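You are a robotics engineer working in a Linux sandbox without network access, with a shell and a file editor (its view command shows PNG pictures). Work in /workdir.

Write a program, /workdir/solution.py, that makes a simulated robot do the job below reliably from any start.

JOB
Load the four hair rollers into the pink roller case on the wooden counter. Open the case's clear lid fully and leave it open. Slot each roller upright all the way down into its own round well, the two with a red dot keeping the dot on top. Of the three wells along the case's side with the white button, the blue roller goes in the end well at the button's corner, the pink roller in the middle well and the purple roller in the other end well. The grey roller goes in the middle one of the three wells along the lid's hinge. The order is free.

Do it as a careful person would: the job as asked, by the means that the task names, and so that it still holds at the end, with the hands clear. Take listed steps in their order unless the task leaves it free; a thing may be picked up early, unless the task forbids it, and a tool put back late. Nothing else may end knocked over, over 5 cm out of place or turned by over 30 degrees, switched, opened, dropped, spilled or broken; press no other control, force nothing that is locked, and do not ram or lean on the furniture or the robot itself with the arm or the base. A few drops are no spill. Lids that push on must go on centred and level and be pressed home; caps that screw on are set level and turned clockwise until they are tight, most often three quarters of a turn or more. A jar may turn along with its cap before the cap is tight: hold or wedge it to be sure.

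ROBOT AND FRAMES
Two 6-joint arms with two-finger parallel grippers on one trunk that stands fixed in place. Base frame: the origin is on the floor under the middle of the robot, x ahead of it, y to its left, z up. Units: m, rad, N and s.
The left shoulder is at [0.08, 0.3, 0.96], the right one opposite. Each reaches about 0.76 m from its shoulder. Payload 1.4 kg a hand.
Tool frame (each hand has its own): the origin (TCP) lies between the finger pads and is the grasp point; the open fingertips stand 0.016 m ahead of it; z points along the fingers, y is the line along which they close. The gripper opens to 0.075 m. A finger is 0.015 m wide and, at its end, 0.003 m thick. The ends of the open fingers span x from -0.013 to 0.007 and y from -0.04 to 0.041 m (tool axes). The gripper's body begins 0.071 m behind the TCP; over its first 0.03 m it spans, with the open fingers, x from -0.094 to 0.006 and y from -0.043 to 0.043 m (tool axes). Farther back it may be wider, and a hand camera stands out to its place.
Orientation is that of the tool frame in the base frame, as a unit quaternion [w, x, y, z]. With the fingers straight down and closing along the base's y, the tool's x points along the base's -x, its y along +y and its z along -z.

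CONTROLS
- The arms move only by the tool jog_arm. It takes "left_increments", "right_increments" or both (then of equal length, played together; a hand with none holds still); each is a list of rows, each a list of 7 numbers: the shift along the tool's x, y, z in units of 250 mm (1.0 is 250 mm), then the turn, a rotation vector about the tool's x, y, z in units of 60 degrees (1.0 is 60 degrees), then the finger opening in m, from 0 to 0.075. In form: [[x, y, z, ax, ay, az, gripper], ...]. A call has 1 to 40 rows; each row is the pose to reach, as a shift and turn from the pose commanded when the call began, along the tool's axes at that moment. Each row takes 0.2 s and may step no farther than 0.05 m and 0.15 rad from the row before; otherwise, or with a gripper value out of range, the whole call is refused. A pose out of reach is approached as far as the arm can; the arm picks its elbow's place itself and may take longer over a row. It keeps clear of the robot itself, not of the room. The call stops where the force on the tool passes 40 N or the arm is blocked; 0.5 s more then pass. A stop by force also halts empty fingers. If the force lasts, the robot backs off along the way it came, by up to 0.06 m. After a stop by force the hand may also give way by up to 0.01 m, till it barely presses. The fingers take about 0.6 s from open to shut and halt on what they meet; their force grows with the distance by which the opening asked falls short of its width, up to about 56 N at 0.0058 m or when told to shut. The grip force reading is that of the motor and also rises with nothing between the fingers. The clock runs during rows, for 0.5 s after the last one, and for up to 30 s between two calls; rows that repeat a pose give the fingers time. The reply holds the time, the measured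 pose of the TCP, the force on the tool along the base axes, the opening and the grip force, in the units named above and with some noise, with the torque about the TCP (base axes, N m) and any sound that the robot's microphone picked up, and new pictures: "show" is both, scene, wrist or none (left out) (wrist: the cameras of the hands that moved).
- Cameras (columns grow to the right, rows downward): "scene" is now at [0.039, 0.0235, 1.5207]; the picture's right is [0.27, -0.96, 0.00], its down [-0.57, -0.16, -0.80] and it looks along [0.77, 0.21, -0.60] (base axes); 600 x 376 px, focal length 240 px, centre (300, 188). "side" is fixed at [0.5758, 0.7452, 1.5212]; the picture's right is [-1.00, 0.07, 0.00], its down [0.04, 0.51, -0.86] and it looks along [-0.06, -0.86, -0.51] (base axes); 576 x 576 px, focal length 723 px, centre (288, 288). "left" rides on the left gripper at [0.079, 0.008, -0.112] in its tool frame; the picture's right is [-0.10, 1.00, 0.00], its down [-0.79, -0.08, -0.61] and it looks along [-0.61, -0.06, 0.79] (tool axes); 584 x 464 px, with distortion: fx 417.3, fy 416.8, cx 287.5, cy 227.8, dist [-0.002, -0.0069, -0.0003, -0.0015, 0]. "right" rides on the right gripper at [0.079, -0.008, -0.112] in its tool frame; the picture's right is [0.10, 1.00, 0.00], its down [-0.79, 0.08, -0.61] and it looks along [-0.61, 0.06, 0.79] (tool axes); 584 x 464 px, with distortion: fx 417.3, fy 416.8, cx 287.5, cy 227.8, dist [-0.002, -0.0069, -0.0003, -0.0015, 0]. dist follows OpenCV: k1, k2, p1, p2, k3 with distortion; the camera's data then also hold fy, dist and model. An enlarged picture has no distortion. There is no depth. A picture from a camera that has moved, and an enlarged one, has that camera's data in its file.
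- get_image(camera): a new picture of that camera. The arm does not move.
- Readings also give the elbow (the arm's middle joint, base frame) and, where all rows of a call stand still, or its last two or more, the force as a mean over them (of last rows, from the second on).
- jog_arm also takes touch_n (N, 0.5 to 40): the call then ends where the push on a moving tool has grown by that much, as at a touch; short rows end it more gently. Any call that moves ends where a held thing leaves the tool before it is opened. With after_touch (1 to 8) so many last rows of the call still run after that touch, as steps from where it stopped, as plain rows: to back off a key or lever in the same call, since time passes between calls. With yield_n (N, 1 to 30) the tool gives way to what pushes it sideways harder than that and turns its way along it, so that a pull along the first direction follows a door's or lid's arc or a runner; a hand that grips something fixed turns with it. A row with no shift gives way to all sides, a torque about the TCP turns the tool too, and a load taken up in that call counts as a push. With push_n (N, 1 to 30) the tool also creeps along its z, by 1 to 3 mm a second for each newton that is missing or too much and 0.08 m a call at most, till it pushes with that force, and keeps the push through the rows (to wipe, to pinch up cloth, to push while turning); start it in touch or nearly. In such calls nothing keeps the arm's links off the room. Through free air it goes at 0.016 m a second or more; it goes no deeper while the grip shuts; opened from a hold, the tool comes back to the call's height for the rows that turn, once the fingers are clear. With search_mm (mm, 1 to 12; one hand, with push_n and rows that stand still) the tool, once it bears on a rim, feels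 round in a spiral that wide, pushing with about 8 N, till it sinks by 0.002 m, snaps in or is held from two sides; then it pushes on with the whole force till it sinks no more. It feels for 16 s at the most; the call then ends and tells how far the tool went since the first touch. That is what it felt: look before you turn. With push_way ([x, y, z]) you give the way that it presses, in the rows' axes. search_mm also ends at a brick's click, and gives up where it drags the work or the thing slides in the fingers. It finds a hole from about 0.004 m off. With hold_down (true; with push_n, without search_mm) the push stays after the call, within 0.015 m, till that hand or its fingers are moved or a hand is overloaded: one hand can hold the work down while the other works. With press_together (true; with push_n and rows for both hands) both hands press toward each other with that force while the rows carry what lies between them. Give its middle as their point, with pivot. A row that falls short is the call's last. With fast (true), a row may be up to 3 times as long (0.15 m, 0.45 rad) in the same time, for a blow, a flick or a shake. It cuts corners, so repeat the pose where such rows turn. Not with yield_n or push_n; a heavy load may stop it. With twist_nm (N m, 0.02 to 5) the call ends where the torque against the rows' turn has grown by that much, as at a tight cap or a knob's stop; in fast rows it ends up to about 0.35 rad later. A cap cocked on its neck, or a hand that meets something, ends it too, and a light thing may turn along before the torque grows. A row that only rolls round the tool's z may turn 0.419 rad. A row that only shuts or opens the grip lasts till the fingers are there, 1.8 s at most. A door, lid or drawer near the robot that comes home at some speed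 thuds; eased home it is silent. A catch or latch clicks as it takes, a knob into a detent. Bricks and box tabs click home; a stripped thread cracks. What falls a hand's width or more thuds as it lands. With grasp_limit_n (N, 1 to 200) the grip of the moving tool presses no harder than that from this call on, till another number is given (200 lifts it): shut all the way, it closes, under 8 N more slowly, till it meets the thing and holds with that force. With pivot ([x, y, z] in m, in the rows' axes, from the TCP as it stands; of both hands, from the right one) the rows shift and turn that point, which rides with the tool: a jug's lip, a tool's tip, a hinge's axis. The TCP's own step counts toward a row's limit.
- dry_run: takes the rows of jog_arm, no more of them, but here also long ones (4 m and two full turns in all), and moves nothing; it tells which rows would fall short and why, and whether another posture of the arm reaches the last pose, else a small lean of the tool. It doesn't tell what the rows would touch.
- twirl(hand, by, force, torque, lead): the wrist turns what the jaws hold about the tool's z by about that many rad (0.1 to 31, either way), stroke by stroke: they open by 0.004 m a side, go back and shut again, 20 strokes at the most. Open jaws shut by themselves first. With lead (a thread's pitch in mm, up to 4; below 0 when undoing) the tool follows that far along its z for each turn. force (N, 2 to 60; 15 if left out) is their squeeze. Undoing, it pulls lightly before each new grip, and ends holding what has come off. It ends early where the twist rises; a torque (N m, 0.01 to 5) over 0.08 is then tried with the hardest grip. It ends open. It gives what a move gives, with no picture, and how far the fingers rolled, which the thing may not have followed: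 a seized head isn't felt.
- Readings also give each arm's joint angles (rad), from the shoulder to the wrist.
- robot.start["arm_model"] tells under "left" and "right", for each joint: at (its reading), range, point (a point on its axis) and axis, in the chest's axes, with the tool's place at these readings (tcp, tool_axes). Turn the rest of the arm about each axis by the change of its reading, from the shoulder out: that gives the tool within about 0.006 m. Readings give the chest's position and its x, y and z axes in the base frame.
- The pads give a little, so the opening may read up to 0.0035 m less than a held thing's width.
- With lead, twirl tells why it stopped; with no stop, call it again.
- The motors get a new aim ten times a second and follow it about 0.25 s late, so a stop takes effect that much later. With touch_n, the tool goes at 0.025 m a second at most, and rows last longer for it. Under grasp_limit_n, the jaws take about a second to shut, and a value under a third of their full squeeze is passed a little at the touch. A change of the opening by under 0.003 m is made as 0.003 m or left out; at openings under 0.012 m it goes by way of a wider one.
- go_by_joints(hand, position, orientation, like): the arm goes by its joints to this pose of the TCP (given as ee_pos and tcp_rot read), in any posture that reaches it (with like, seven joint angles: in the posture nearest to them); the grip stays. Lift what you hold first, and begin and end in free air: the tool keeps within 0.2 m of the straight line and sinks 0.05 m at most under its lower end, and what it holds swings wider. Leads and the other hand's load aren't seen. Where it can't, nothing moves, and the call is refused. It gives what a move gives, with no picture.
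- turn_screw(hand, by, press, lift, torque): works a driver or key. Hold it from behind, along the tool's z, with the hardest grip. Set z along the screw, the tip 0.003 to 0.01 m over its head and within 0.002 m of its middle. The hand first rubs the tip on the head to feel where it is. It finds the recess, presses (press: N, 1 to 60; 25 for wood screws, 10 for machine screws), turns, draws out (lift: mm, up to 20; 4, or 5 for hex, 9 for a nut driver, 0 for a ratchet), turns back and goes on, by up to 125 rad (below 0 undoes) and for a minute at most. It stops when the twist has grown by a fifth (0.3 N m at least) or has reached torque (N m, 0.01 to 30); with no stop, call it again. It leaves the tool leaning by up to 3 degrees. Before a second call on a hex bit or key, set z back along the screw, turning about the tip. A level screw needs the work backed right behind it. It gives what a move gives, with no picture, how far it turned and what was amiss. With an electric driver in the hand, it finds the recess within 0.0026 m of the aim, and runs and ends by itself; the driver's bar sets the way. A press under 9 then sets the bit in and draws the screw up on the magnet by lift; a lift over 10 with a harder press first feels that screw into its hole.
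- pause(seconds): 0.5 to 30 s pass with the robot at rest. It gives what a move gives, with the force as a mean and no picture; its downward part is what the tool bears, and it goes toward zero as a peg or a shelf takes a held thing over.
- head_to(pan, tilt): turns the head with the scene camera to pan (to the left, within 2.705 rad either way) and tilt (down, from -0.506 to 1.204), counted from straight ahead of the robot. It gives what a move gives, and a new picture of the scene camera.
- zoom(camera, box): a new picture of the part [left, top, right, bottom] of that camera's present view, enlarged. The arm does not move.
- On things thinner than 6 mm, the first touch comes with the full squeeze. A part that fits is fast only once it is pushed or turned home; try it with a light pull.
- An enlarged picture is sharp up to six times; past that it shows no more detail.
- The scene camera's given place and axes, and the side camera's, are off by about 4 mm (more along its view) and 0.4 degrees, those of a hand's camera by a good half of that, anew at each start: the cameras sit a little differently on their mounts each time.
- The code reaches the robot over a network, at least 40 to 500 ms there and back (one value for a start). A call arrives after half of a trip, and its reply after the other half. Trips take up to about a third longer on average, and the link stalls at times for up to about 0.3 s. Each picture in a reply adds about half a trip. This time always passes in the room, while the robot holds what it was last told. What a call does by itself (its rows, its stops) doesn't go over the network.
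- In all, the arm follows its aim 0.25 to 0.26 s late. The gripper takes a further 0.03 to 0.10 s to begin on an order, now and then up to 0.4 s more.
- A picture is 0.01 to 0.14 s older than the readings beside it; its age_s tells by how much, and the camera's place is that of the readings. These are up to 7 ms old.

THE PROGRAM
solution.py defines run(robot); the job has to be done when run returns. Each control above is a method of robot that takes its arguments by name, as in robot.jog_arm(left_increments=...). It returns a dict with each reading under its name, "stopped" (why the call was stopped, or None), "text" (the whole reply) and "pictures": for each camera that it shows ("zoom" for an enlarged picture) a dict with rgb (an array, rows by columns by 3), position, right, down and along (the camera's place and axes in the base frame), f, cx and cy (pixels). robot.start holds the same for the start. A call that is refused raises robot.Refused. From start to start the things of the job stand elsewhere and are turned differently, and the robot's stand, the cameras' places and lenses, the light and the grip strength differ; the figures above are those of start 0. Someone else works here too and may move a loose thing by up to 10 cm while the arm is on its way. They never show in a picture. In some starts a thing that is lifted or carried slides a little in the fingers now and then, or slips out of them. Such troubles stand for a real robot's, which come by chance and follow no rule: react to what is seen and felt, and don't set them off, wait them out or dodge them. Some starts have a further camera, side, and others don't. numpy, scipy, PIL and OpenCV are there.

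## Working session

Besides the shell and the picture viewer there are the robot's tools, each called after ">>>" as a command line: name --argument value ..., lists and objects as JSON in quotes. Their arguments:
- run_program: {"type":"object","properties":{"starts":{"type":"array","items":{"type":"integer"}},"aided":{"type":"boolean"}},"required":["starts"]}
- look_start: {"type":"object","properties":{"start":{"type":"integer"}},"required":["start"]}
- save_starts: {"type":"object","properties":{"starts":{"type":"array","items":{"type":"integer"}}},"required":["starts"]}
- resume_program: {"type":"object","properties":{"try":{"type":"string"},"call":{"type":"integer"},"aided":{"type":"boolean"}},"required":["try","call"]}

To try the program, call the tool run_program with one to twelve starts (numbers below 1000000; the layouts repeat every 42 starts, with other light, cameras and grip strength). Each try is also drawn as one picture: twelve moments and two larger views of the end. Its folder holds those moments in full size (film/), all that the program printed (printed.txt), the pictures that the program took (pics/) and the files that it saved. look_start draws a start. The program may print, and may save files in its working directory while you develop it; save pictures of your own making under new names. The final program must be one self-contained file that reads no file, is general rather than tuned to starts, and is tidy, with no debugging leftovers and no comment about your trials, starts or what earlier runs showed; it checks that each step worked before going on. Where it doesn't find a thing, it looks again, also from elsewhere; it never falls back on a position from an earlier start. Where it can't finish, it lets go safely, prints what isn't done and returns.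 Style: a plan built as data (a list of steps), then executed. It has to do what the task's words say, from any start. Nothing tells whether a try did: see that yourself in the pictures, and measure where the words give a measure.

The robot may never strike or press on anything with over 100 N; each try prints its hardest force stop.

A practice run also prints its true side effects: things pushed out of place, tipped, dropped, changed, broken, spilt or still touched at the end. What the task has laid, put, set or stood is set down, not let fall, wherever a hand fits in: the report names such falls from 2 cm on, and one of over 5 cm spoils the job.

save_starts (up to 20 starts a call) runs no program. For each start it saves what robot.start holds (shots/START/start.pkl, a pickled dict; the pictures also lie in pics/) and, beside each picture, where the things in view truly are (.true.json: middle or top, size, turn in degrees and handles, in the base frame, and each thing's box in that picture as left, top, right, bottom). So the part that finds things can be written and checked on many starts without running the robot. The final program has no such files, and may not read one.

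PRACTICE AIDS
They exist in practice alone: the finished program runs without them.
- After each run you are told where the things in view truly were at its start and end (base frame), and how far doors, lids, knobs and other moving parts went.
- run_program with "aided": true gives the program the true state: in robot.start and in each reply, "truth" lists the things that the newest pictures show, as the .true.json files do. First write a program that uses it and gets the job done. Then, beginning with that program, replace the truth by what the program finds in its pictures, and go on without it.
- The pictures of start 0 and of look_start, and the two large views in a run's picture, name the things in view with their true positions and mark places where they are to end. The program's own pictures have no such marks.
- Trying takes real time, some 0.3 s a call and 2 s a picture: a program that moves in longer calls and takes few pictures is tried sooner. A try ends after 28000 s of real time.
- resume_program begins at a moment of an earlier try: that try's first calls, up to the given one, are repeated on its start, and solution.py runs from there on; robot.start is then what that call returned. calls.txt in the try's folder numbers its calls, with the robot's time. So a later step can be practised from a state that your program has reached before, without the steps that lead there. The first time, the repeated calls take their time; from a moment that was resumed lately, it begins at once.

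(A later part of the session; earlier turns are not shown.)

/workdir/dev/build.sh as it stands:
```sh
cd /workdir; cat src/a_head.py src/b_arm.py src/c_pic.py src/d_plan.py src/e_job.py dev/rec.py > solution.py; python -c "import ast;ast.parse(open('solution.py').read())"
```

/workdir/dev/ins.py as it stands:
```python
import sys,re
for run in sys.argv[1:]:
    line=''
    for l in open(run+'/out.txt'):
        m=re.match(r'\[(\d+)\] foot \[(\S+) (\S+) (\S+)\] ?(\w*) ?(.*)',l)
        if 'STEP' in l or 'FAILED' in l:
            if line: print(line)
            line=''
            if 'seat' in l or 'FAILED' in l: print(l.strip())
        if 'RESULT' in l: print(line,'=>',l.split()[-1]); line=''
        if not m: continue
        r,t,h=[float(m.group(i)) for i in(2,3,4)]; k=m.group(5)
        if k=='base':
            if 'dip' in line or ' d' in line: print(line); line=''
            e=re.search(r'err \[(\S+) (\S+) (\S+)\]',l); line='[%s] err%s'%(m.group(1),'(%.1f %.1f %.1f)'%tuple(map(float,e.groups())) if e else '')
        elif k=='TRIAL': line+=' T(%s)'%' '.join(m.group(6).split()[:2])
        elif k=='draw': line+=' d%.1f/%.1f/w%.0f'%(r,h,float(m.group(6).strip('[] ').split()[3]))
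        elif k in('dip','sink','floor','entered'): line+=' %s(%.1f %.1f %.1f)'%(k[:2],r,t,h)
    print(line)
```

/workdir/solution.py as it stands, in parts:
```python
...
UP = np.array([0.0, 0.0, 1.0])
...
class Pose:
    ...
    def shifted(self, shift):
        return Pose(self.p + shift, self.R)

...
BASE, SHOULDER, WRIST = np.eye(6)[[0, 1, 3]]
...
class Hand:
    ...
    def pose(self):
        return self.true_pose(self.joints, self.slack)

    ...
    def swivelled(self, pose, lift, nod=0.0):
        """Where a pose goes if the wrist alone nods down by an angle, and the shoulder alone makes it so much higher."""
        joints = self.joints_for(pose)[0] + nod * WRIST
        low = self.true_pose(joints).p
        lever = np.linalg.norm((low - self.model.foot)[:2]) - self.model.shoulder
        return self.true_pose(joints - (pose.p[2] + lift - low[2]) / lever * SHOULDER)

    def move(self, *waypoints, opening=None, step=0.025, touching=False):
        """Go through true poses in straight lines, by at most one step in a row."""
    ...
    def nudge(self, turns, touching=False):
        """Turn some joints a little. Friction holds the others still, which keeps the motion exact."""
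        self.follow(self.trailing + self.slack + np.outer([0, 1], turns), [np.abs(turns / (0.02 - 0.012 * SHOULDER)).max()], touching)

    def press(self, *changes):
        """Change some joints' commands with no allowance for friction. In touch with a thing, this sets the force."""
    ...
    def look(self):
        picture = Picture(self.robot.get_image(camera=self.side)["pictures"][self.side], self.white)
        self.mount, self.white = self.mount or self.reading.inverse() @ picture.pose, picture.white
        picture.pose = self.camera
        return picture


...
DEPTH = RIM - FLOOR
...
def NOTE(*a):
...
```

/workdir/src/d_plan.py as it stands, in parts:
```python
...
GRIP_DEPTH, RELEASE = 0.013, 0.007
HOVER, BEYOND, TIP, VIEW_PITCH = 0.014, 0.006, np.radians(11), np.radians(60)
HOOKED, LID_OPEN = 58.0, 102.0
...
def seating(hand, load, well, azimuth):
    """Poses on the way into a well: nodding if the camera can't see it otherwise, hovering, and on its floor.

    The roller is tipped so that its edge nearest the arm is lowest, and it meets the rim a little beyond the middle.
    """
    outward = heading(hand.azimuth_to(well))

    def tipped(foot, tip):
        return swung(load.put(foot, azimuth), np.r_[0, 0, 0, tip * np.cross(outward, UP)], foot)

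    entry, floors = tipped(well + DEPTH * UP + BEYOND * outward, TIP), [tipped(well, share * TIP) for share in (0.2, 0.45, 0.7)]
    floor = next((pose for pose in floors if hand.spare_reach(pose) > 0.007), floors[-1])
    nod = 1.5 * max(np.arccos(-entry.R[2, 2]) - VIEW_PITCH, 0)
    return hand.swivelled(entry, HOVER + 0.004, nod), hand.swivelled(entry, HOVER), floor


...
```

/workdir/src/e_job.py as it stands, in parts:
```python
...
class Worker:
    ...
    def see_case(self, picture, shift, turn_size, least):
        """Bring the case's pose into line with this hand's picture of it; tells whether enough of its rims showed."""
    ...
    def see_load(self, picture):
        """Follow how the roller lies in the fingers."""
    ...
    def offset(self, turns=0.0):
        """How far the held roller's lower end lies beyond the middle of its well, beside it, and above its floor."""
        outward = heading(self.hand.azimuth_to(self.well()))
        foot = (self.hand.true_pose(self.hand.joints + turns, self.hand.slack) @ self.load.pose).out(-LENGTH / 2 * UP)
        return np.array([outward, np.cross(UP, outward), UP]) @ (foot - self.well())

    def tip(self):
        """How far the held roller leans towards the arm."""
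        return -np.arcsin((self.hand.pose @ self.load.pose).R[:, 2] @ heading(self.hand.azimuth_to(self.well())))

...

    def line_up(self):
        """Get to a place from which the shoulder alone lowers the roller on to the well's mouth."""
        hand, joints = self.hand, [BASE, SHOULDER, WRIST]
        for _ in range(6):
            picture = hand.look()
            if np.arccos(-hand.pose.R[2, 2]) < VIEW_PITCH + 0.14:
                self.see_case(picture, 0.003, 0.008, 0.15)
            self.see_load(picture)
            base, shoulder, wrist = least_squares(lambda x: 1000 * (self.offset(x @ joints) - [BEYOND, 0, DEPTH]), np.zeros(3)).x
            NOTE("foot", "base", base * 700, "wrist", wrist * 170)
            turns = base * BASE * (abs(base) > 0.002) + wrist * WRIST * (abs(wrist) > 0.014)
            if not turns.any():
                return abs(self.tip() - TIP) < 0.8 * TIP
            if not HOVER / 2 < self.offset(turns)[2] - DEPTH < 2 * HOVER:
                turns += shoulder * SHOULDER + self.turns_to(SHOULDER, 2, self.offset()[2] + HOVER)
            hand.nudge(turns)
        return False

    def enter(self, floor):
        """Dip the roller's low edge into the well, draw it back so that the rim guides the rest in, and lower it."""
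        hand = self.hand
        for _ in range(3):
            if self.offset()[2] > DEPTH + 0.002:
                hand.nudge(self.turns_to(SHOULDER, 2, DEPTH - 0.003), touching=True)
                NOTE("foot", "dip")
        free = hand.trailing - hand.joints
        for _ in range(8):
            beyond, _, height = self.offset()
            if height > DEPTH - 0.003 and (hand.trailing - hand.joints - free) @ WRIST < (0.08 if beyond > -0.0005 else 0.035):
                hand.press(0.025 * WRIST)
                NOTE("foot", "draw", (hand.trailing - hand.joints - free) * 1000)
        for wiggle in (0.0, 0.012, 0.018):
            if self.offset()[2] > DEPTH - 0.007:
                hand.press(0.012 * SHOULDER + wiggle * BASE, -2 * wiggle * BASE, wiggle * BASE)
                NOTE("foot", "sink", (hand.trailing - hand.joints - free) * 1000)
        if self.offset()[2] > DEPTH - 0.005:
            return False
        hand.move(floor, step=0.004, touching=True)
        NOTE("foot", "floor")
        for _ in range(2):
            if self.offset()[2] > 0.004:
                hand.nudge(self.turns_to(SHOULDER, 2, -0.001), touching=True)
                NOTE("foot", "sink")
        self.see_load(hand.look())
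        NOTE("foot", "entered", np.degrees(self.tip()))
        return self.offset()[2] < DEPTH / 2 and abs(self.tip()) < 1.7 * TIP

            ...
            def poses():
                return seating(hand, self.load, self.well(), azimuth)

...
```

```bash
cd /workdir; python dev/ins.py runs/019_start4 runs/019_start5; grep -E "PLAN|FAILED" runs/019_start*/out.txt
```

```text
[86] STEP (seat:r:grey67)
[102] err(-2.0 0.0 1.3) T(0 0) di(7.7 0.3 23.4) d7.8/23.2/w1 d7.2/22.8/w17 d6.9/22.6/w33 d6.3/22.5/w60 d5.0/22.1/w71 d2.6/21.3/w79 d1.5/20.7/w97 si(-1.4 0.6 15.1) si(-0.9 0.2 11.6) fl(1.2 0.4 11.8) si(1.4 0.5 10.5) si(2.8 1.1 6.5) en(2.7 2.4 7.4) => True
[121] err(-1.2 0.8 0.7) T(0 2.5) di(8.8 1.2 23.6) d8.5/23.4/w8 d7.9/22.8/w32 d7.2/22.8/w41 d6.8/22.7/w66 d6.2/22.3/w80 si(6.0 1.1 21.9) si(5.8 1.0 21.1) si(6.2 2.9 20.7) => False
[138] err(-0.9 0.7 0.2) T(-3 0) di(3.9 0.1 23.7) d3.0/22.3/w16 d2.6/21.7/w34 d1.5/21.5/w46 d1.3/21.3/w74 d-1.7/17.3/w68 si(-1.7 0.2 16.4) si(-1.3 0.7 10.7) fl(-0.1 1.2 12.3) si(1.2 0.8 9.8) si(2.5 0.8 6.0) en(10.2 3.5 10.6) => True
[156] err(-1.4 -0.6 0.4) T(3 -2.5) di(10.6 -4.5 24.0) di(11.0 -4.5 23.9) d11.6/23.5/w36 d11.2/23.3/w35 d10.0/23.1/w54 d9.0/22.7/w57 d6.3/22.5/w63 d6.0/21.3/w80 d3.5/21.3/w71 d2.7/21.0/w83 si(2.1 -6.0 20.2) si(2.4 -6.0 19.9) si(3.3 -4.4 19.8) => False
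[175] err(-1.7 1.5 0.9) T(-2 -2) di(6.3 -1.4 23.5) d6.1/23.2/w12 d6.0/23.0/w35 d5.4/22.7/w52 d4.9/22.3/w68 d3.9/21.7/w76 d3.1/20.8/w100 si(3.0 -1.3 20.9) si(2.7 -0.5 20.3) si(3.1 0.2 19.9) => False
[191] err(-1.3 0.1 1.1) di(8.4 1.4 23.7) d8.3/23.8/w12 d8.2/23.2/w36 d7.5/23.2/w44 d6.9/23.1/w62 d5.5/21.7/w60 d5.2/21.3/w84 si(4.9 1.3 20.9) si(5.0 1.5 20.2) si(5.8 1.9 20.3)
[206] err(-0.9 0.5 1.1) di(7.9 1.1 23.1) d8.0/23.0/w-0 d7.7/22.8/w28 d7.3/22.5/w48 d6.4/21.8/w55 d6.1/21.9/w81 si(5.7 1.1 21.2) si(5.5 1.1 20.9) si(6.6 1.1 20.5)
[220] err(-1.9 1.0 1.0) di(5.8 -0.3 22.7) d5.9/22.9/w15 d5.4/22.4/w29 d5.1/22.1/w50 d4.8/21.7/w67 d4.1/21.3/w83 si(3.1 0.0 21.0) si(2.9 0.2 20.6) si(4.6 0.2 20.5)
[234] err(-1.7 -0.0 0.1) di(8.1 -0.6 23.0) d8.3/22.9/w-3 d8.1/22.7/w24 d7.8/22.6/w51 d6.8/22.2/w62 d5.8/22.2/w68 d4.7/21.3/w84 si(4.2 -0.1 21.0) si(4.0 -0.4 20.6) si(4.5 -0.6 19.9)
[249] err(-1.3 0.1 0.8) di(6.2 0.3 22.6) d5.7/23.0/w-3 d5.4/22.4/w18 d4.5/22.2/w22 d4.0/21.7/w45 d3.7/21.6/w68 d2.2/20.9/w68 d1.1/20.2/w74 d-1.2/19.1/w87 si(-1.1 -0.6 18.7) si(-0.9 -0.2 18.3) si(-0.5 -0.5 17.7)
[262] FAILED the grey roller did not go into its well
[274] STEP (seat:r:grey67)
[292] err(-0.8 -0.7 1.5) T(0 0) di(8.1 0.5 24.8) di(9.5 0.4 23.5) d9.3/23.2/w3 d9.0/23.1/w31 d7.9/23.0/w36 d7.0/22.5/w49 d6.6/22.2/w78 d4.7/21.5/w88 si(4.1 0.0 21.1) si(4.4 0.3 20.8) si(6.0 1.8 20.7) => False
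[312] err(-1.0 0.4 1.2) T(0 2.5) di(8.3 4.1 23.9) d8.2/24.2/w10 d7.3/24.3/w24 d6.7/23.1/w41 d5.9/23.8/w61 d4.9/22.8/w75 d3.9/22.7/w92 si(2.9 3.5 22.4) si(3.0 3.3 21.8) si(3.0 3.9 19.9) => False
[330] err(-1.4 0.2 1.0) T(-3 0) di(2.1 0.4 25.2) di(3.2 0.4 21.5) d4.3/21.6/w64 d2.7/20.9/w62 d1.4/20.7/w61 d-1.3/17.0/w73 si(-1.1 0.7 14.3) fl(0.6 0.2 11.2) si(0.6 -0.3 10.6) si(1.0 -0.1 9.6) en(2.8 0.3 10.8) => True
[347] err(-1.4 0.8 0.8) T(3 -2.5) di(10.6 -4.9 24.3) di(11.4 -4.9 24.0) d12.1/23.4/w4 d11.7/23.2/w30 d10.3/22.9/w38 d9.4/22.6/w72 d8.9/21.9/w81 si(8.5 -4.5 21.6) si(8.6 -3.8 21.4) si(10.5 -3.9 21.3) => False
[365] err(-1.2 -0.6 1.2) T(-2 -2) di(3.5 -5.3 24.7) di(3.7 -5.5 24.3) di(5.3 -5.5 23.9) d5.4/23.7/w25 d4.9/23.7/w42 d4.8/23.2/w69 d3.6/22.9/w76 d2.0/22.4/w90 si(1.9 -4.5 21.6) si(1.1 -4.0 20.1) si(2.6 -3.5 20.0) => False
[382] err(-1.2 -1.5 0.7) di(6.7 -0.8 23.0) d6.8/22.1/w-20 d6.4/22.3/w7 d6.3/21.6/w36 d5.7/22.1/w51 d4.0/21.3/w75 d2.8/20.6/w90 si(1.5 -0.7 19.9) si(1.6 -0.7 19.7) si(1.9 0.3 19.5)
[399] err(-0.2 -0.4 1.1) di(7.9 -2.5 24.1) di(8.4 -2.5 24.4) di(8.7 -3.1 23.8) d9.1/23.5/w16 d8.2/23.2/w24 d8.1/23.1/w50 d6.5/22.4/w46 d5.5/22.1/w64 d4.5/21.8/w71 d3.6/21.1/w93 si(2.5 -3.5 20.9) si(2.6 -3.4 20.5) si(3.3 -4.2 20.0)
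[417] err(-1.2 0.4 0.8) di(7.3 -0.3 23.1) d7.1/22.2/w9 d6.4/21.9/w23 d6.1/21.9/w50 d5.6/21.7/w63 d3.9/21.2/w61 d2.0/20.7/w67 d-0.8/18.4/w87 si(-1.9 -0.1 14.5) fl(0.5 -0.1 12.1) si(1.5 -0.5 10.7) si(2.9 -1.1 7.3) en(-0.5 -0.4 7.3)
[436] STEP (seat:l:purple52)
[438] FAILED the purple roller was moved
[443] STEP (seat:l:purple52)
[461] err(-0.1 -0.3 0.1) T(0 0) di(7.7 0.3 22.7) d6.1/21.9/w-1 d4.7/21.7/w11 d3.5/21.1/w24 d-0.7/18.7/w31 si(-0.3 0.5 15.4) si(0.2 0.5 13.3) fl(1.0 -0.9 7.8) si(1.0 -0.9 6.3) si(1.1 -0.8 5.3) en(-1.6 -1.6 4.7) => True
[477] err(0.9 -0.4 -0.1) T(0 2.5) di(6.6 -1.4 22.6) d7.0/21.8/w2 d6.5/21.8/w29 d3.0/20.4/w24 d-0.1/17.7/w33 si(0.4 -0.3 15.9) si(0.5 -0.5 13.5) fl(1.3 -0.0 1.3) en(-1.5 -0.9 0.8) => True
[492] err(0.6 0.5 -0.1) T(-3 0) di(1.9 -0.6 23.3) d-0.1/18.8/w26 si(-0.2 -0.1 18.4) si(0.6 0.6 14.5) fl(0.9 1.4 8.5) si(1.0 1.3 7.7) si(1.0 1.3 6.4) en(-2.1 0.3 5.7) => True
[506] err(0.6 0.2 0.5) T(3 -2.5) di(10.5 4.1 24.7) di(11.4 4.3 23.6) d11.4/23.2/w-1 d11.2/23.1/w20 d9.8/22.6/w33 d9.2/22.1/w49 d9.0/21.9/w76 d7.6/21.6/w88 si(4.3 4.3 19.7) si(4.3 3.9 19.3) si(4.3 4.5 19.1) => False
[523] err(0.9 -0.2 0.5) T(-2 -2) di(4.6 1.7 23.5) d4.5/23.5/w27 d2.7/22.8/w31 d1.8/22.7/w45 d1.3/22.5/w68 d-1.1/19.3/w85 si(-1.1 0.5 17.1) si(-0.6 0.5 13.6) fl(0.8 -1.7 9.9) si(0.8 -1.7 9.1) si(1.1 -1.1 7.4) en(-1.3 -1.8 6.7) => True
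[543] err(-0.0 -0.3 0.2) di(7.1 -0.5 22.2) d6.7/22.2/w5 d6.3/22.0/w26 d3.3/20.4/w27 d2.0/19.9/w45 d1.1/19.6/w58 d-2.1/16.4/w68 si(-2.0 -0.2 15.2) si(-1.7 0.0 13.4) fl(-0.7 1.3 10.7) si(0.0 1.4 9.2) si(0.3 1.1 7.2) en(-1.4 0.5 6.7)
[562] STEP (seat:r:pink52)
[580] err(0.7 -0.2 0.4) di(6.3 -0.3 22.6) d4.9/20.5/w8 d-1.6/11.0/w2 fl(0.7 -1.7 2.9) en(0.9 -1.8 3.0)
[591] STEP (seat:r:blue55)
[609] err(0.8 1.5 1.5) di(7.7 -0.8 23.1) d7.5/22.5/w5 d6.3/21.9/w19 d5.4/21.4/w36 d4.8/21.2/w52 d3.2/20.8/w56 d2.7/20.7/w83 si(-1.6 -1.2 13.0) fl(0.3 1.6 3.5) en(4.1 0.9 3.8)
[66] STEP (seat:l:grey65)
[84] err(0.3 1.4 -0.4) T(0 0) di(6.5 0.2 26.7) di(7.4 0.0 22.6) d7.2/22.1/w-5 d7.6/22.2/w25 d5.6/21.1/w31 d4.6/20.4/w42 d2.2/19.2/w39 d1.7/18.9/w60 si(-0.7 0.6 13.8) fl(0.9 1.5 12.9) si(1.2 1.5 12.3) si(2.5 1.1 10.0) en(-1.2 1.7 9.6) => True
[104] err(-0.1 -0.6 -0.4) T(0 2.5) di(6.9 -6.0 24.0) d7.0/23.9/w15 d6.0/23.4/w19 d5.2/23.5/w33 d4.8/22.5/w60 d4.6/22.3/w87 si(3.8 -4.8 20.9) si(1.7 -4.2 17.4) si(3.1 -3.3 17.4) => False
[119] err(-0.0 -0.5 -0.8) T(-3 0) di(5.0 0.3 24.2) di(4.9 0.3 21.3) d4.4/21.0/w14 d3.0/20.5/w26 d1.9/19.6/w40 d1.9/19.7/w60 d0.4/18.3/w72 si(0.7 0.4 18.0) si(-0.6 -0.0 11.8) fl(0.5 -0.3 8.3) si(0.8 -0.3 7.6) si(1.2 -0.3 6.8) en(-1.5 0.1 6.5) => True
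[140] err(-0.2 1.2 -0.1) T(3 -2.5) di(7.8 2.5 22.9) d7.7/22.9/w2 d7.8/22.6/w28 d7.4/22.3/w41 d6.7/22.0/w54 d5.6/21.7/w72 d3.6/20.9/w85 si(2.3 2.5 18.8) si(1.7 1.2 17.7) si(2.7 1.5 17.7) => False
[156] err(0.2 0.1 -0.5) T(-2 -2) di(4.0 6.0 23.0) d4.0/22.9/w21 d3.5/22.5/w38 d3.6/22.6/w71 d3.4/22.4/w89 si(2.7 6.0 21.9) si(1.8 6.0 21.0) si(3.4 4.6 18.6) => False
[170] err(0.6 1.7 -0.1) di(8.0 -1.3 22.8) d7.7/22.4/w-10 d7.3/22.1/w2 d6.2/21.5/w12 d5.5/21.0/w33 d5.0/20.8/w53 d4.0/20.1/w68 d2.3/19.1/w83 si(1.4 -1.0 18.1) si(0.1 -0.8 16.8) si(0.8 -0.9 16.1) fl(2.4 0.8 19.1) si(5.1 0.7 18.8) si(6.0 0.7 17.9) en(1.1 1.0 17.9)
[190] err(-0.5 1.2 -0.4) di(8.0 -0.3 23.0) d8.1/23.0/w12 d7.8/22.5/w33 d7.0/21.1/w42 d6.5/21.3/w49 d6.0/20.5/w68 d5.0/20.0/w80 si(4.7 -1.1 19.4) si(4.4 -0.8 18.6) si(5.1 -0.7 18.4)
[205] err(-0.4 -1.8 -0.7) di(8.8 1.3 25.8) di(8.6 1.5 22.5) d8.5/22.0/w3 d8.4/21.9/w22 d7.9/21.5/w38 d7.8/21.4/w64 d6.9/21.1/w81 si(6.1 2.0 20.1) si(6.1 2.0 19.6) si(6.7 0.7 18.8)
[224] err(-0.4 -0.3 -0.8) di(5.7 -2.2 22.5) d5.5/22.1/w27 d5.2/21.9/w40 d4.5/21.1/w56 d3.9/20.6/w71 d2.9/19.8/w75 d2.2/19.4/w95 si(1.7 -1.3 18.7) si(1.4 -1.3 17.6) si(1.8 -1.5 17.3)
[241] err(0.3 -0.8 -0.9) di(6.0 -0.5 20.9) d5.5/20.6/w11 d5.3/20.4/w37 d5.0/20.0/w55 d4.8/19.7/w78 d4.3/19.3/w93 si(4.2 -1.1 18.9) si(3.8 -0.8 18.0) si(4.1 -1.0 17.6)
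[251] FAILED the grey roller did not go into its well
[263] STEP (seat:l:grey65)
[279] err(0.2 0.0 0.8) T(0 0) di(5.7 1.5 22.9) d5.3/22.5/w5 d5.7/22.5/w34 d3.8/21.7/w38 d3.7/21.6/w64 d2.2/20.7/w71 d-1.1/15.3/w86 si(-1.2 1.8 14.7) fl(0.2 1.3 11.7) si(1.6 1.2 9.6) si(1.7 1.1 7.6) en(-2.4 1.4 6.6) => True
[298] err(0.0 0.3 -0.1) T(0 2.5) di(7.8 -3.6 24.0) d7.5/23.5/w-2 d7.0/23.6/w7 d6.9/22.8/w31 d6.4/22.6/w45 d6.2/22.4/w69 d5.8/22.2/w89 si(5.3 -3.6 21.4) si(5.2 -3.1 20.6) si(5.3 -3.8 18.9) => False
[314] err(-0.0 -0.9 -0.2) T(-3 0) di(5.7 -0.3 30.1) di(4.7 -0.0 21.0) d3.6/20.6/w-3 d3.5/20.5/w18 d3.1/20.2/w38 d2.0/19.8/w52 d-0.6/15.3/w39 si(-0.4 0.3 11.9) fl(0.7 0.4 6.3) si(1.1 1.0 5.5) si(1.3 1.0 4.4) en(-2.6 1.5 3.8) => True
[332] err(0.2 0.9 -0.8) T(3 -2.5) di(10.1 4.5 24.0) di(11.5 4.5 23.7) d11.9/23.5/w4 d11.9/23.5/w32 d11.5/23.1/w50 d10.5/22.6/w48 d10.2/22.3/w72 d9.2/21.6/w91 si(8.6 3.9 21.0) si(8.8 3.9 20.2) si(9.5 4.0 19.5) => False
[349] err(0.2 0.3 0.3) T(-2 -2) di(5.3 4.6 23.0) d4.5/22.8/w3 d4.5/22.4/w27 d3.9/22.2/w52 d3.7/22.0/w74 d2.8/21.6/w91 si(2.3 4.2 20.8) si(0.0 3.6 10.5) fl(1.1 1.1 7.6) si(1.1 0.5 6.1) si(1.8 0.2 4.6) en(-3.5 1.1 3.5) => True
[367] err(-0.8 -0.1 -0.3) di(7.0 1.0 22.6) d6.6/21.9/w6 d6.4/21.3/w4 d6.3/21.8/w28 d6.1/20.7/w51 d5.4/20.3/w56 d5.0/20.2/w83 si(5.1 0.1 19.8) si(4.3 -0.5 19.1) si(4.5 -0.5 18.2)
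[382] err(-0.9 0.9 0.0) di(8.4 -0.3 23.4) d8.3/23.0/w7 d7.8/22.6/w29 d6.1/21.2/w27 d5.5/20.9/w45 d4.3/20.3/w53 d2.7/19.6/w63 d2.4/19.5/w90 si(0.8 -0.7 18.6) si(-0.2 -0.5 9.9) fl(0.4 1.0 6.6) si(1.0 1.3 5.6) si(1.2 1.2 4.3) en(-3.9 2.2 3.1)
[402] STEP (seat:l:purple55)
[424] err(1.3 -0.3 0.3) T(0 0) di(4.5 -1.1 24.0) d2.0/20.3/w6 d0.4/18.9/w20 si(0.5 -1.0 16.5) si(1.1 -0.7 14.0) fl(1.3 0.2 5.6) si(0.8 0.3 1.7) en(0.2 0.3 1.6) => True
[437] err(1.1 0.0 0.7) T(0 2.5) di(7.5 -1.9 23.3) d7.0/23.0/w-8 d6.5/23.0/w12 d5.0/21.3/w29 d4.3/21.3/w50 d3.1/20.9/w67 d-3.0/14.2/w61 fl(-2.9 0.9 1.4) en(-3.9 0.7 1.2) => True
[454] err(0.6 -0.3 0.8) T(-3 0) di(0.4 -0.3 22.1) d-0.0/21.0/w14 d-0.2/20.7/w38 d-0.5/20.6/w61 si(-0.6 -0.2 20.2) si(0.1 -0.2 13.8) fl(0.6 1.2 3.8) en(-0.3 1.1 3.5) => True
[470] err(0.5 -0.2 0.9) T(3 -2.5) di(12.0 5.4 24.0) di(12.7 5.3 24.1) di(14.3 5.2 24.2) d14.2/24.0/w4 d13.5/23.4/w14 d12.3/23.1/w25 d10.8/22.3/w40 d10.8/22.3/w65 d9.8/21.9/w81 si(9.8 5.4 21.4) si(8.8 5.2 20.9) si(9.2 5.4 20.4) => False
[488] err(0.9 0.2 0.2) T(-2 -2) di(1.8 2.3 25.9) di(2.1 2.2 23.5) d1.9/23.3/w20 d1.0/22.9/w28 d0.5/22.7/w49 d0.3/22.6/w67 d-1.7/21.2/w83 si(-1.6 1.4 18.5) si(-1.1 1.3 13.1) fl(-0.3 -1.6 4.8) si(-0.1 -1.6 1.8) en(-1.2 -1.7 1.5) => True
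[510] err(0.2 -0.7 1.0) di(2.9 -0.4 21.2) d0.6/19.4/w8 d0.1/17.7/w21 si(0.8 -0.2 14.8) fl(0.7 0.6 5.3) si(0.6 0.4 1.5) en(-0.8 0.2 1.2)
[523] STEP (seat:r:pink55)
[539] err(0.3 0.1 0.4) di(6.4 -0.8 20.5) d6.3/20.3/w6 d5.2/20.0/w17 d-2.2/12.7/w4 fl(0.7 -0.5 2.3) en(0.5 -0.7 2.3)
[551] STEP (seat:r:blue46)
[565] err(1.7 -0.4 0.4) di(3.2 -1.1 17.1) si(2.9 -1.2 12.4) fl(1.8 -0.6 5.4) si(2.2 -0.8 0.8) en(2.9 -0.9 0.9)
runs/019_start4/out.txt:[10] PLAN (calibrate:l calibrate:r) 
runs/019_start4/out.txt:[34] PLAN (set_aside:r:pink46 hook_lid:r push_lid:r seat:r:grey67 seat:l:purple52 seat:r:pink52 seat:r:blue58) 
runs/019_start4/out.txt:[262] FAILED the grey roller did not go into its well 
runs/019_start4/out.txt:[274] PLAN (seat:r:grey67 seat:l:purple52 seat:r:pink52 seat:r:blue55) 
runs/019_start4/out.txt:[438] FAILED the purple roller was moved 
runs/019_start4/out.txt:[443] PLAN (seat:l:purple52 seat:r:pink52 seat:r:blue55) 
runs/019_start4/out.txt:[625] PLAN () 
runs/019_start5/out.txt:[10] PLAN (calibrate:l calibrate:r) 
runs/019_start5/out.txt:[34] PLAN (hook_lid:l push_lid:r seat:l:grey65 seat:r:blue55 seat:l:pink55 seat:l:purple49) 
runs/019_start5/out.txt:[251] FAILED the grey roller did not go into its well 
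runs/019_start5/out.txt:[263] PLAN (seat:l:grey65 seat:l:purple55 seat:r:pink55 seat:r:blue46) 
runs/019_start5/out.txt:[576] PLAN () 
```

```bash
cd /workdir && awk -F'[][]' '$2>=430 && $2<=452' runs/019_start4/out.txt | cut -c1-150; cat > dev/t28.py <<'EOF'
exec(open('dev/lib.py').read())
run=sys.argv[1]
start,log,notes=pickle.load(open(run+'/log.pkl','rb'))[:3]
for i in map(int,sys.argv[2:]):
    t=log[i-1][2].get('truth') or []
    print(i,log[i-1][0],[(r['name'][:6],r['centre'],r['tilt']) for r in t if r['name'] in('heated roller','hair curler')])
EOF
python dev/t28.py runs/019_start4 435 436 438 442 443
```

```text
[430] see_held 0.638 [13.5 0.8 7.4] 71.8 
[430] foot [-0.5 -0.4 7.3] entered 5.0  err [-1.6 -0.2 -0.8] tilt 5
[436] lid scores 0.778 0.573 
[436] survey [0.708 -0.013 0.847] -0.001 0.917 lid 105.0 edge 0.478 
[436] seated? grey 0.966 1.000 0.803 1.6 [0.582 -0.496 0.412] 
[436] STEP (seat:l:purple52) 
[438] unmoved 0.892 0.892 [0.185 0.439 0.072] 
[438] stays pink 0.770 [0.155 -0.104 0.025] 
[438] stays blue 0.885 [-0.164 0.038 -0.154] 
[438] stays purple 0.994 [-21.6 -93.2 0.3] 
[438] FAILED the purple roller was moved 
[442] lid scores 0.776 0.576 
[442] survey [0.708 -0.013 0.847] -0.001 0.917 lid 105.0 edge 0.478 
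[442] seated? grey 0.983 1.000 0.821 1.6 [0.557 -0.541 0.410] 
[443] close purple 0.987 [0.567 0.059 0.878] upright 0.952 fallen 0.637 
[443] found purple 0.952 ([0.566 0.058 0.879] [-0.001 0.003 1.000]) 
[443] PLAN (seat:l:purple52 seat:r:pink52 seat:r:blue55) 
[443] STEP (seat:l:purple52) 
[445] unmoved 0.816 0.816 [0.362 0.428 0.027] 
[445] stays pink 0.771 [-0.016 -0.029 0.038] 
[445] stays blue 0.853 [0.003 -0.011 0.056] 
[445] stays purple 0.000 None 
[447] see_loose purple 0.920 [0.4 -0.9 -2.1] [0.043 -0.157 -0.035] 
[450] see_loose purple 0.929 [0.203 0.085 0.300] [0.527 0.260 0.027] 
[451] gap 35.0 
435 zoom [('heated', [0.736, -0.011, 0.915], 0), ('heated', [0.59, 0.154, 0.88], 0), ('hair c', [0.534, -0.208, 0.88], 0), ('hair c', [0.675, -0.195, 0.88], 0)]
436 zoom [('heated', [0.736, -0.011, 0.915], 0), ('heated', [0.59, 0.154, 0.88], 0), ('hair c', [0.534, -0.208, 0.88], 0), ('hair c', [0.675, -0.195, 0.88], 0)]
438 zoom [('heated', [0.736, -0.011, 0.915], 0), ('heated', [0.568, 0.061, 0.88], 0), ('hair c', [0.534, -0.208, 0.88], 0), ('hair c', [0.675, -0.195, 0.88], 0)]
442 zoom [('heated', [0.736, -0.011, 0.915], 0), ('heated', [0.568, 0.061, 0.88], 0), ('hair c', [0.534, -0.208, 0.88], 0), ('hair c', [0.675, -0.195, 0.88], 0)]
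443 zoom [('heated', [0.736, -0.011, 0.915], 0), ('heated', [0.568, 0.061, 0.88], 0), ('hair c', [0.534, -0.208, 0.88], 0), ('hair c', [0.675, -0.195, 0.88], 0)]
```

```bash
cd /workdir && python - <<'EOF'
p='src/d_plan.py'; s=open(p).read()
s=s.replace("HOVER, BEYOND, TIP, VIEW_PITCH = 0.014, 0.006, np.radians(11), np.radians(60)","HOVER, BEYOND, NOD, TIP, VIEW_PITCH = 0.014, 0.0018, 0.045, np.radians(10.5), np.radians(60)")
s=s.replace('''    nod = 1.5 * max(np.arccos(-entry.R[2, 2]) - VIEW_PITCH, 0)
    return hand.swivelled(entry, HOVER + 0.004, nod), hand.swivelled(entry, HOVER), floor''','''    nod = 1.5 * max(np.arccos(-entry.R[2, 2]) - VIEW_PITCH, 0)
    return hand.swivelled(entry, HOVER + 0.005, nod or -NOD), hand.swivelled(entry, HOVER, -NOD), floor''')
open(p,'w').write(s)
p='src/e_job.py'; s=open(p).read()
a=s.index('    def line_up(self):'); b=s.index('        hand.move(floor, step=0.004')
s=s[:a]+'''    def line_up(self):
        """Get to a place from which a nod of the wrist alone brings the roller on to the well's mouth.

        The shoulder's last move has to be downward: its friction then keeps the roller from riding up on the rim.
        """
        hand, joints = self.hand, [BASE, SHOULDER, WRIST]
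        for _ in range(8):
            picture = hand.look()
            if np.arccos(-hand.pose.R[2, 2]) < VIEW_PITCH + 0.14:
                self.see_case(picture, 0.003, 0.008, 0.15)
            self.see_load(picture)
            base, shoulder, wrist = least_squares(lambda x: 1000 * (self.offset(x @ joints) - [BEYOND, 0, DEPTH]), np.zeros(3)).x
            NOTE("foot", "base", base * 700, "shoulder", shoulder * 700, "wrist", wrist * 1000)
            turns = base * BASE * (abs(base) > 0.0017) + (wrist - NOD) * WRIST * (abs(wrist - NOD) > NOD / 2)
            if shoulder > 0.003 and abs(wrist - NOD) > 2 * NOD:
                turns += (shoulder - 0.006) * SHOULDER
            elif shoulder > 0.003:
                turns += shoulder * SHOULDER
            elif shoulder < -0.004 or hand.lead @ SHOULDER < 0:
                turns += (shoulder - 0.008) * SHOULDER
            if not turns.any():
                return abs(self.tip() - NOD - TIP) < 0.7 * TIP
            hand.nudge(turns)
        return False

    def enter(self, floor):
        """Nod the roller's low edge into the well until the rim has guided the rest in, then lower it to the floor."""
        hand = self.hand
        free = hand.trailing - hand.joints
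        for _ in range(10):
            beyond, _, height = self.offset()
            if height > DEPTH - 0.004 and (hand.trailing - hand.joints - free) @ WRIST < (0.085 if beyond > 0 else 0.035):
                hand.press(0.025 * WRIST)
                NOTE("foot", "draw", (hand.trailing - hand.joints - free) * 1000)
        for wiggle in (0.0, 0.012, 0.018):
            if self.offset()[2] > DEPTH - 0.008:
                hand.press(0.013 * SHOULDER + wiggle * BASE, -2 * wiggle * BASE, wiggle * BASE)
                NOTE("foot", "sink", (hand.trailing - hand.joints - free) * 1000)
        if self.offset()[2] > DEPTH - 0.003:
            return False
'''+s[b:]
s=s.replace("return self.offset()[2] < DEPTH / 2 and","return self.offset()[2] < DEPTH - 0.009 and")
open(p,'w').write(s)
EOF
cat > dev/exp2.py <<'EOF'
def trials(self,poses):
    if not self.load.roller.dotted: return
    hand=self.hand
    for er,et in [(0,0),(0,2),(-2.5,0),(2,0),(0,-2)] if self.load.roller.name=='grey' else [(-2.5,0),(2,2)]:
        for k in range(3):
            if self.line_up(): break
            NOTE('RESULT','noline')
        if er or et: hand.nudge(et/700*BASE+max(er,0)/.55/700*SHOULDER)
        if er<0: hand.nudge((er/.55/700-.008)*SHOULDER); hand.nudge(.008*SHOULDER)
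        NOTE('foot','TRIAL',er,et)
        ok=self.enter(poses()[2])
        NOTE('RESULT',self.load.roller.name,er,et,ok)
        hand.move(hand.pose.shifted((DEPTH + HOVER - self.offset()[2]) * UP), step=0.005, touching=True)
        hand.move(poses()[0],step=0.006)
EOF
sed -i "s/elif k=='TRIAL': line+=' T(%s)'%' '.join(m.group(6).split()\[:2\])/elif k=='TRIAL': line+=' T(%s)(%.1f %.1f %.1f)'%(' '.join(m.group(6).split()[:2]),r,t,h)/" dev/ins.py
sed -i "s/line+=' d%.1f\/%.1f\/w%.0f'%(r,h,/line+=' d%.1f\/%.0f\/%.1f\/w%.0f'%(r,t,h,/" dev/ins.py
sh dev/build.sh && cat dev/exp2.py >> solution.py && python -c "import solution"
```

```text
(no output)
```

>>> run_program --starts '[5]' --aided true

```text
start 5: the program ran to its end; ended at 776 s after 426 calls; force stops 0; side effects: none; picture: runs/020_start5/film.png
truly, at the start (base frame, m): heated roller set lid middle [0.689, -0.01, 0.938], turned to -0.0 degrees (shut 0.0, open 105.0); heated roller middle [0.511, 0.069, 0.88], turned 26.0 degrees; back middle roller well top [0.736, -0.01, 0.885], turned -90.0 degrees; heated roller middle [0.579, 0.143, 0.88], turned -22.0 degrees; front left roller well top [0.684, 0.05, 0.885], turned -90.0 degrees; hair curler middle [0.606, -0.075, 0.88], turned -79.0 degrees; front middle roller well top [0.684, -0.01, 0.885], turned -90.0 degrees; hair curler middle [0.505, -0.073, 0.88], turned -127.0 degrees; front right roller well top [0.684, -0.07, 0.885], turned -90.0 degrees; morning pill organiser Sunday lid middle [0.525, 0.347, 0.872], turned to -0.0 degrees (shut 0.0, open 115.0); morning pill organiser Friday lid middle [0.523, 0.409, 0.872], turned to -0.0 degrees (shut 0.0, open 115.0); morning pill organiser Thursday lid middle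 [0.522, 0.44, 0.872], turned to -0.0 degrees (shut 0.0, open 115.0); morning pill organiser middle [0.525, 0.44, 0.86], turned -88.0 degrees; morning pill organiser Wednesday lid middle [0.521, 0.471, 0.872], turned to -0.0 degrees (shut 0.0, open 115.0); morning pill organiser Tuesday lid middle [0.52, 0.502, 0.872], turned to -0.0 degrees (shut 0.0, open 115.0); saline bottle middle [0.61, 0.44, 0.909], turned -90.0 degrees
truly, at the end (base frame, m): heated roller set lid middle [0.774, -0.011, 1.046], turned to 105.0 degrees (shut 0.0, open 105.0); heated roller middle [0.738, -0.012, 0.915], turned 0.0 degrees; back middle roller well top [0.738, -0.011, 0.885], turned -89.0 degrees; heated roller middle [0.685, 0.048, 0.915], turned -24.0 degrees; front left roller well top [0.685, 0.048, 0.885], turned -89.0 degrees; hair curler middle [0.688, -0.012, 0.915], turned -101.0 degrees; front middle roller well top [0.686, -0.012, 0.885], turned -89.0 degrees; hair curler middle [0.687, -0.073, 0.915], turned -143.0 degrees; front right roller well top [0.687, -0.072, 0.885], turned -89.0 degrees; morning pill organiser Saturday lid middle [0.524, 0.378, 0.872], turned to -0.0 degrees (shut 0.0, open 115.0); morning pill organiser Friday lid middle [0.523, 0.409, 0.872], turned to -0.0 degrees (shut 0.0, open 115.0); morning pill organiser Sunday lid middle [0.525, 0.347, 0.872], turned to -0.0 degrees (shut 0.0, open 115.0); morning pill organiser Thursday lid middle [0.522, 0.44, 0.872], turned to -0.0 degrees (shut 0.0, open 115.0); morning pill organiser Wednesday lid middle [0.521, 0.471, 0.872], turned to -0.0 degrees (shut 0.0, open 115.0); morning pill organiser middle [0.525, 0.44, 0.86], turned -88.0 degrees; saline cap middle [0.61, 0.44, 0.972], turned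 -90.0 degrees
truly, parts that move: heated roller set lid turns from 0 (shut) to 105 (open) degrees: -0 at the start, -0 to 105 on the way, 105 at the end; morning pill organiser Sunday lid turns from 0 (shut) to 115 (open) degrees: -0 at the start, -0 to -0 on the way, -0 at the end; morning pill organiser Friday lid turns from 0 (shut) to 115 (open) degrees: -0 at the start, -0 to -0 on the way, -0 at the end; morning pill organiser Thursday lid turns from 0 (shut) to 115 (open) degrees: -0 at the start, -0 to -0 on the way, -0 at the end; morning pill organiser Wednesday lid turns from 0 (shut) to 115 (open) degrees: -0 at the start, -0 to -0 on the way, -0 at the end; morning pill organiser Tuesday lid turns from 0 (shut) to 115 (open) degrees: -0 at the start, -0 to -0 on the way, -0 at the end; morning pill organiser Monday lid turns from 0 (shut) to 115 (open) degrees: -0 at the start, -0 to -0 on the way, -0 at the end; morning pill organiser Saturday lid turns from 0 (shut) to 115 (open) degrees: -0 at the start, -0 to -0 on the way, -0 at the end
the grey roller was moved
Done: the lid is open and all four rollers are in their wells
```

```bash
cd /workdir; python dev/ins.py runs/020_start5; grep -E "PLAN|FAILED" runs/020_start*/out.txt; grep -E "base" runs/020_start5/out.txt | cut -c1-100 | head -40
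```

```text
[66] STEP (seat:l:grey65)
[68] FAILED the grey roller was moved
[73] STEP (seat:l:grey65)
[89] err(-0.8 -0.4 0.1) T(0 0)(5.7 -0.8 26.6) d4.8/0/22.1/w10 d4.1/0/22.0/w27 d2.4/-0/21.1/w34 d2.0/-0/21.1/w53 d-1.1/-0/16.1/w58 si(-1.1 0.1 15.1) si(-0.7 0.3 13.2) fl(0.0 -0.5 11.4) si(2.2 -0.7 7.1) si(3.0 -0.5 4.1) en(-1.7 -0.5 3.6) => True
[107] err(0.2 0.4 -0.3) T(0 2)(7.2 -0.4 31.8) d5.8/-2/27.7/w-3 d3.8/-3/23.8/w8 d3.1/-2/22.6/w22 d3.0/-2/22.4/w45 d1.4/-2/21.5/w48 d-0.3/-1/17.3/w68 si(-0.3 -1.0 16.8) si(-0.3 -1.1 15.0) si(0.6 -0.0 13.5) fl(1.2 0.4 7.7) si(1.3 0.4 5.6) si(1.6 -0.1 4.4) en(-0.7 -0.2 4.4) => True
[130] err(0.2 0.3 -0.6) T(-2.5 0)(7.9 -4.3 39.9) d5.1/-4/33.1/w-18 d3.2/-4/28.7/w-6 d0.9/-4/24.1/w-5 d0.6/-4/24.1/w14 d0.5/-4/24.2/w39 d0.0/-4/23.6/w43 d-1.2/-3/22.7/w61 si(-1.1 -2.6 21.8) si(-0.5 -2.4 17.9) si(0.1 -2.9 13.2) fl(1.2 0.6 6.8) si(1.0 0.5 5.4) si(1.6 0.2 4.9) en(-1.0 0.2 4.8) => True
[156] err(1.6 -0.2 0.1) T(2 0)(5.6 -1.6 24.5) d5.1/-2/23.3/w-6 d5.2/-2/23.1/w23 d4.2/-1/22.2/w24 d2.8/-1/20.1/w40 d2.1/-1/19.8/w50 d-0.2/-1/16.6/w42 si(0.0 -0.8 16.1) si(0.2 -0.8 14.4) si(0.5 -0.7 14.0) fl(1.4 0.7 7.2) si(1.7 0.6 4.0) si(1.9 0.8 2.0) en(-1.6 0.4 0.7) => True
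[177] err(0.6 0.9 -0.6) T(0 -2)(8.4 1.9 36.6) d6.0/2/30.2/w-12 d3.8/4/23.6/w-5 d3.3/4/22.9/w12 d2.9/4/22.8/w29 d0.1/4/17.0/w36 si(-0.0 3.8 16.5) si(0.5 3.1 13.8) fl(1.0 0.6 7.6) si(1.0 0.1 6.1) si(1.5 0.2 5.7) en(-0.8 0.1 5.6) => True
[196] err(-0.4 0.8 -0.9) d3.7/-1/23.0/w-3 d3.1/-0/21.7/w15 d1.2/-0/18.0/w11 si(1.4 -0.9 17.8) si(1.8 0.8 16.9) si(2.4 1.5 16.7) fl(2.6 0.6 19.2) si(3.9 0.4 18.6) si(14.2 -0.4 20.1) en(10.8 -0.7 19.9)
[213] err(0.0 0.3 -0.6) d4.1/-0/23.9/w-8 d2.6/-0/19.9/w1 d2.3/-0/19.6/w22 d2.2/-0/19.5/w41 d0.4/0/17.7/w34 si(0.1 -0.3 16.8) si(0.6 0.2 16.4) si(0.9 0.3 15.9) fl(6.4 1.0 20.8) si(10.4 0.7 20.1) si(13.9 0.5 19.4) en(12.9 0.4 19.6)
[240] err(-0.1 0.2 -1.0) d2.2/1/21.4/w-2 d0.8/-0/17.9/w16 si(0.9 -0.2 17.6) si(1.3 -0.1 17.3) si(1.7 1.3 16.5) fl(4.8 -0.1 20.2) si(7.5 0.1 20.1) si(15.4 -1.0 19.8) en(14.3 -1.2 19.6)
[258] err(-0.3 -0.1 -0.9) d2.6/0/23.1/w-2 d0.8/1/20.3/w11 d0.2/1/18.3/w28 d0.3/1/18.2/w53 d-0.9/1/17.6/w62 si(-0.7 0.6 16.7) si(-0.3 0.6 13.2) fl(0.2 -1.6 4.4) si(0.3 -1.5 0.5) en(-4.5 -2.3 -0.6)
[274] STEP (seat:r:blue55)
[295] err(1.0 -0.2 1.2) d6.3/-1/25.7/w-4 d0.8/-1/18.9/w-6 d0.1/-1/18.1/w12 d-0.3/-1/17.8/w34 si(0.1 -1.0 14.6) si(0.7 0.4 8.3) fl(1.4 -0.9 1.9) en(2.7 -1.2 2.1)
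[309] STEP (seat:l:pink61)
[325] err(1.1 0.6 -0.1) d6.1/-0/29.6/w-4 d3.2/-0/24.8/w5 d-1.1/-1/19.1/w-1 d-2.7/-1/17.5/w19 si(-2.5 0.1 16.4) si(-1.6 0.2 9.0) fl(1.7 1.2 3.7) en(2.6 1.3 4.0)
[339] STEP (seat:l:purple46)
[359] err(0.6 0.7 0.2) T(-2.5 0)(10.9 -1.1 34.9) d5.0/-1/29.2/w-18 d0.9/-0/26.4/w-22 d-0.7/-0/24.2/w-2 d-0.8/0/23.7/w24 d-1.2/0/23.3/w45 si(-1.2 0.1 22.1) si(-1.0 -0.1 20.1) si(0.1 -1.8 13.6) fl(0.9 -2.4 12.1) si(0.9 -2.3 11.4) si(1.4 -2.3 10.4) en(0.5 -2.5 10.3) => True
[391] err(0.4 0.7 1.0) T(2 2)(9.9 -1.3 25.9) d6.9/-1/23.5/w-6 d3.5/-0/21.5/w-3 d-0.3/-0/18.5/w5 d-0.1/0/16.1/w38 si(-0.2 0.0 15.4) si(0.3 -0.3 13.3) fl(0.6 0.4 12.2) si(1.1 0.6 11.3) si(1.1 0.4 10.4) en(0.8 0.3 10.2) => True
[409] err(0.8 0.6 0.6) d10.6/-1/23.7/w10 d5.6/-0/22.4/w-1 d2.4/0/21.4/w8 d0.1/1/18.0/w31 d-0.3/1/17.6/w54 si(-0.4 1.1 17.2) si(0.2 0.7 12.7) fl(1.4 0.7 12.3) si(1.9 0.6 10.7) si(2.2 0.7 9.3) en(1.0 0.5 9.2)
[10] PLAN (calibrate:l calibrate:r) 
[34] PLAN (hook_lid:l push_lid:r seat:l:grey65 seat:r:blue55 seat:l:pink61 seat:l:purple49) 
[68] FAILED the grey roller was moved 
[73] PLAN (seat:l:grey65 seat:r:blue55 seat:l:pink61 seat:l:purple46) 
[426] PLAN () 
[87] foot [-69.9 2.5 44.8] base -1.0 shoulder 118.4 wrist -447.5  err [-0.237 0.881 1.015] tilt 5
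[89] foot [5.7 -0.8 26.6] base -0.528 shoulder -2.0 wrist 28.3  err [-0.821 -0.449 0.066] tilt 13
[103] foot [-88.9 7.5 34.4] base 2.7 shoulder 144.3 wrist -603.2  err [0.5 1.6 0.3] tilt 10
[105] foot [6.2 1.3 35.8] base 1.5 shoulder 5.2 wrist 34.2  err [0.657 0.965 -0.277] tilt 15
[107] foot [7.2 0.3 31.8] base 0.671 shoulder -1.8 wrist 47.4  err [0.152 0.447 -0.336] tilt 15
[124] foot [-87.8 2.6 40.3] base -2.0 shoulder 149.6 wrist -596.8  err [0.2 1.8 0.2] tilt 9
[126] foot [6.5 3.2 35.8] base 3.3 shoulder 4.5 wrist 36.8  err [0.296 0.332 -0.247] tilt 15
[128] foot [7.8 1.0 35.8] base 1.4 shoulder 1.4 wrist 50.0  err [0.281 0.024 -0.384] tilt 15
[130] foot [7.6 -1.0 35.5] base -0.515 shoulder 1.4 wrist 48.9  err [0.183 0.286 -0.596] tilt 15
[150] foot [-87.2 1.3 39.4] base -3.3 shoulder 147.3 wrist -591.1  err [0.269 1.210 0.407] tilt 9
[152] foot [7.1 3.9 41.5] base 4.0 shoulder 9.6 wrist 39.0  err [0.690 0.765 -0.550] tilt 15
[154] foot [6.7 -0.8 34.9] base -0.392 shoulder 3.0 wrist 39.7  err [0.891 -0.246 -0.192] tilt 15
[156] foot [6.3 -0.7 32.8] base -0.387 shoulder 1.6 wrist 37.4  err [1.6 -0.2 0.1] tilt 15
[173] foot [-89.3 4.0 38.8] base -0.608 shoulder 151.6 wrist -611.8  err [0.7 1.7 0.8] tilt 10
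[175] foot [6.8 0.2 36.3] base 0.499 shoulder 4.3 wrist 40.0  err [0.8 1.6 -0.8] tilt 14
[177] foot [8.3 -0.9 37.5] base -0.435 shoulder 1.8 wrist 55.2  err [0.576 0.910 -0.613] tilt 15
[192] foot [-89.8 4.6 37.2] base 0.001 shoulder 148.8 wrist -609.1  err [0.7 1.8 0.1] tilt 11
[194] foot [6.0 -1.1 43.5] base -0.628 shoulder 13.7 wrist 29.5  err [0.822 0.144 -0.655] tilt 15
[196] foot [5.7 -0.8 31.1] base -0.499 shoulder 0.713 wrist 33.8  err [-0.358 0.841 -0.946] tilt 15
[209] foot [-92.7 4.9 34.1] base -0.126 shoulder 155.4 wrist -651.2  err [0.339 1.150 0.902] tilt 13
[211] foot [6.0 0.3 42.3] base 0.684 shoulder 11.8 wrist 32.7  err [0.251 0.928 -0.756] tilt 15
[213] foot [5.3 -0.3 31.4] base -0.009 shoulder 1.5 wrist 31.6  err [0.041 0.339 -0.560] tilt 14
[228] foot [-95.4 6.0 35.9] base 1.1 shoulder 162.1 wrist -671.2  err [0.4 1.3 0.8] tilt 13
[230] foot [8.3 1.3 46.1] base 1.7 shoulder 9.6 wrist 56.8  err [0.401 1.160 -1.083] tilt 16
[232] foot [7.5 0.6 32.5] base 0.883 shoulder -3.3 wrist 55.8  err [0.214 0.405 -0.541] tilt 15
[234] foot [8.0 0.7 35.2] base 1.1 shoulder -1.2 wrist 58.3  err [-0.313 0.034 0.191] tilt 15
[236] foot [8.7 0.6 45.3] base 1.1 shoulder 7.7 wrist 61.5  err [-0.086 -0.045 1.104] tilt 16
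[238] foot [9.6 0.5 45.9] base 1.1 shoulder 5.7 wrist 71.9  err [0.6 -0.1 -1.4] tilt 16
[240] foot [5.3 1.0 27.8] base 1.1 shoulder -2.2 wrist 32.5  err [-0.070 0.171 -1.037] tilt 13
[252] foot [-96.1 3.9 38.8] base -1.2 shoulder 166.3 wrist -677.1  err [-0.0 1.7 0.5] tilt 13
[254] foot [9.5 3.4 42.4] base 3.7 shoulder 2.7 wrist 70.6  err [-0.193 0.089 -0.786] tilt 15
[256] foot [6.2 -1.8 32.3] base -1.3 shoulder 0.373 wrist 40.4  err [-0.058 -0.633 -0.542] tilt 14
[258] foot [5.3 -0.3 30.9] base -0.071 shoulder 1.2 wrist 31.3  err [-0.300 -0.137 -0.874] tilt 13
[291] foot [-25.1 -0.4 40.7] base -0.425 shoulder 57.1 wrist -159.3  err [1.8 0.8 0.5] tilt 6
[293] foot [7.7 -0.4 32.0] base 0.615 shoulder 3.5 wrist 31.1  err [1.126 -0.303 1.247] tilt 12
[295] foot [8.5 -0.7 28.9] base 0.998 shoulder -1.4 wrist 37.6  err [1.005 -0.187 1.159] tilt 12
[323] foot [-49.1 -0.8 39.4] base -0.001 shoulder 87.4 wrist -305.1  err [1.4 0.9 0.6] tilt 1
[325] foot [8.2 -0.3 32.8] base -0.290 shoulder 1.9 wrist 38.8  err [1.098 0.557 -0.063] tilt 13
[353] foot [10.7 -1.3 38.4] base -0.870 shoulder 9.3 wrist 39.3  err [0.256 -0.714 0.476] tilt 14
[355] foot [9.9 -1.0 26.6] base -0.648 shoulder -3.2 wrist 39.2  err [0.453 0.148 0.791] tilt 13
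```

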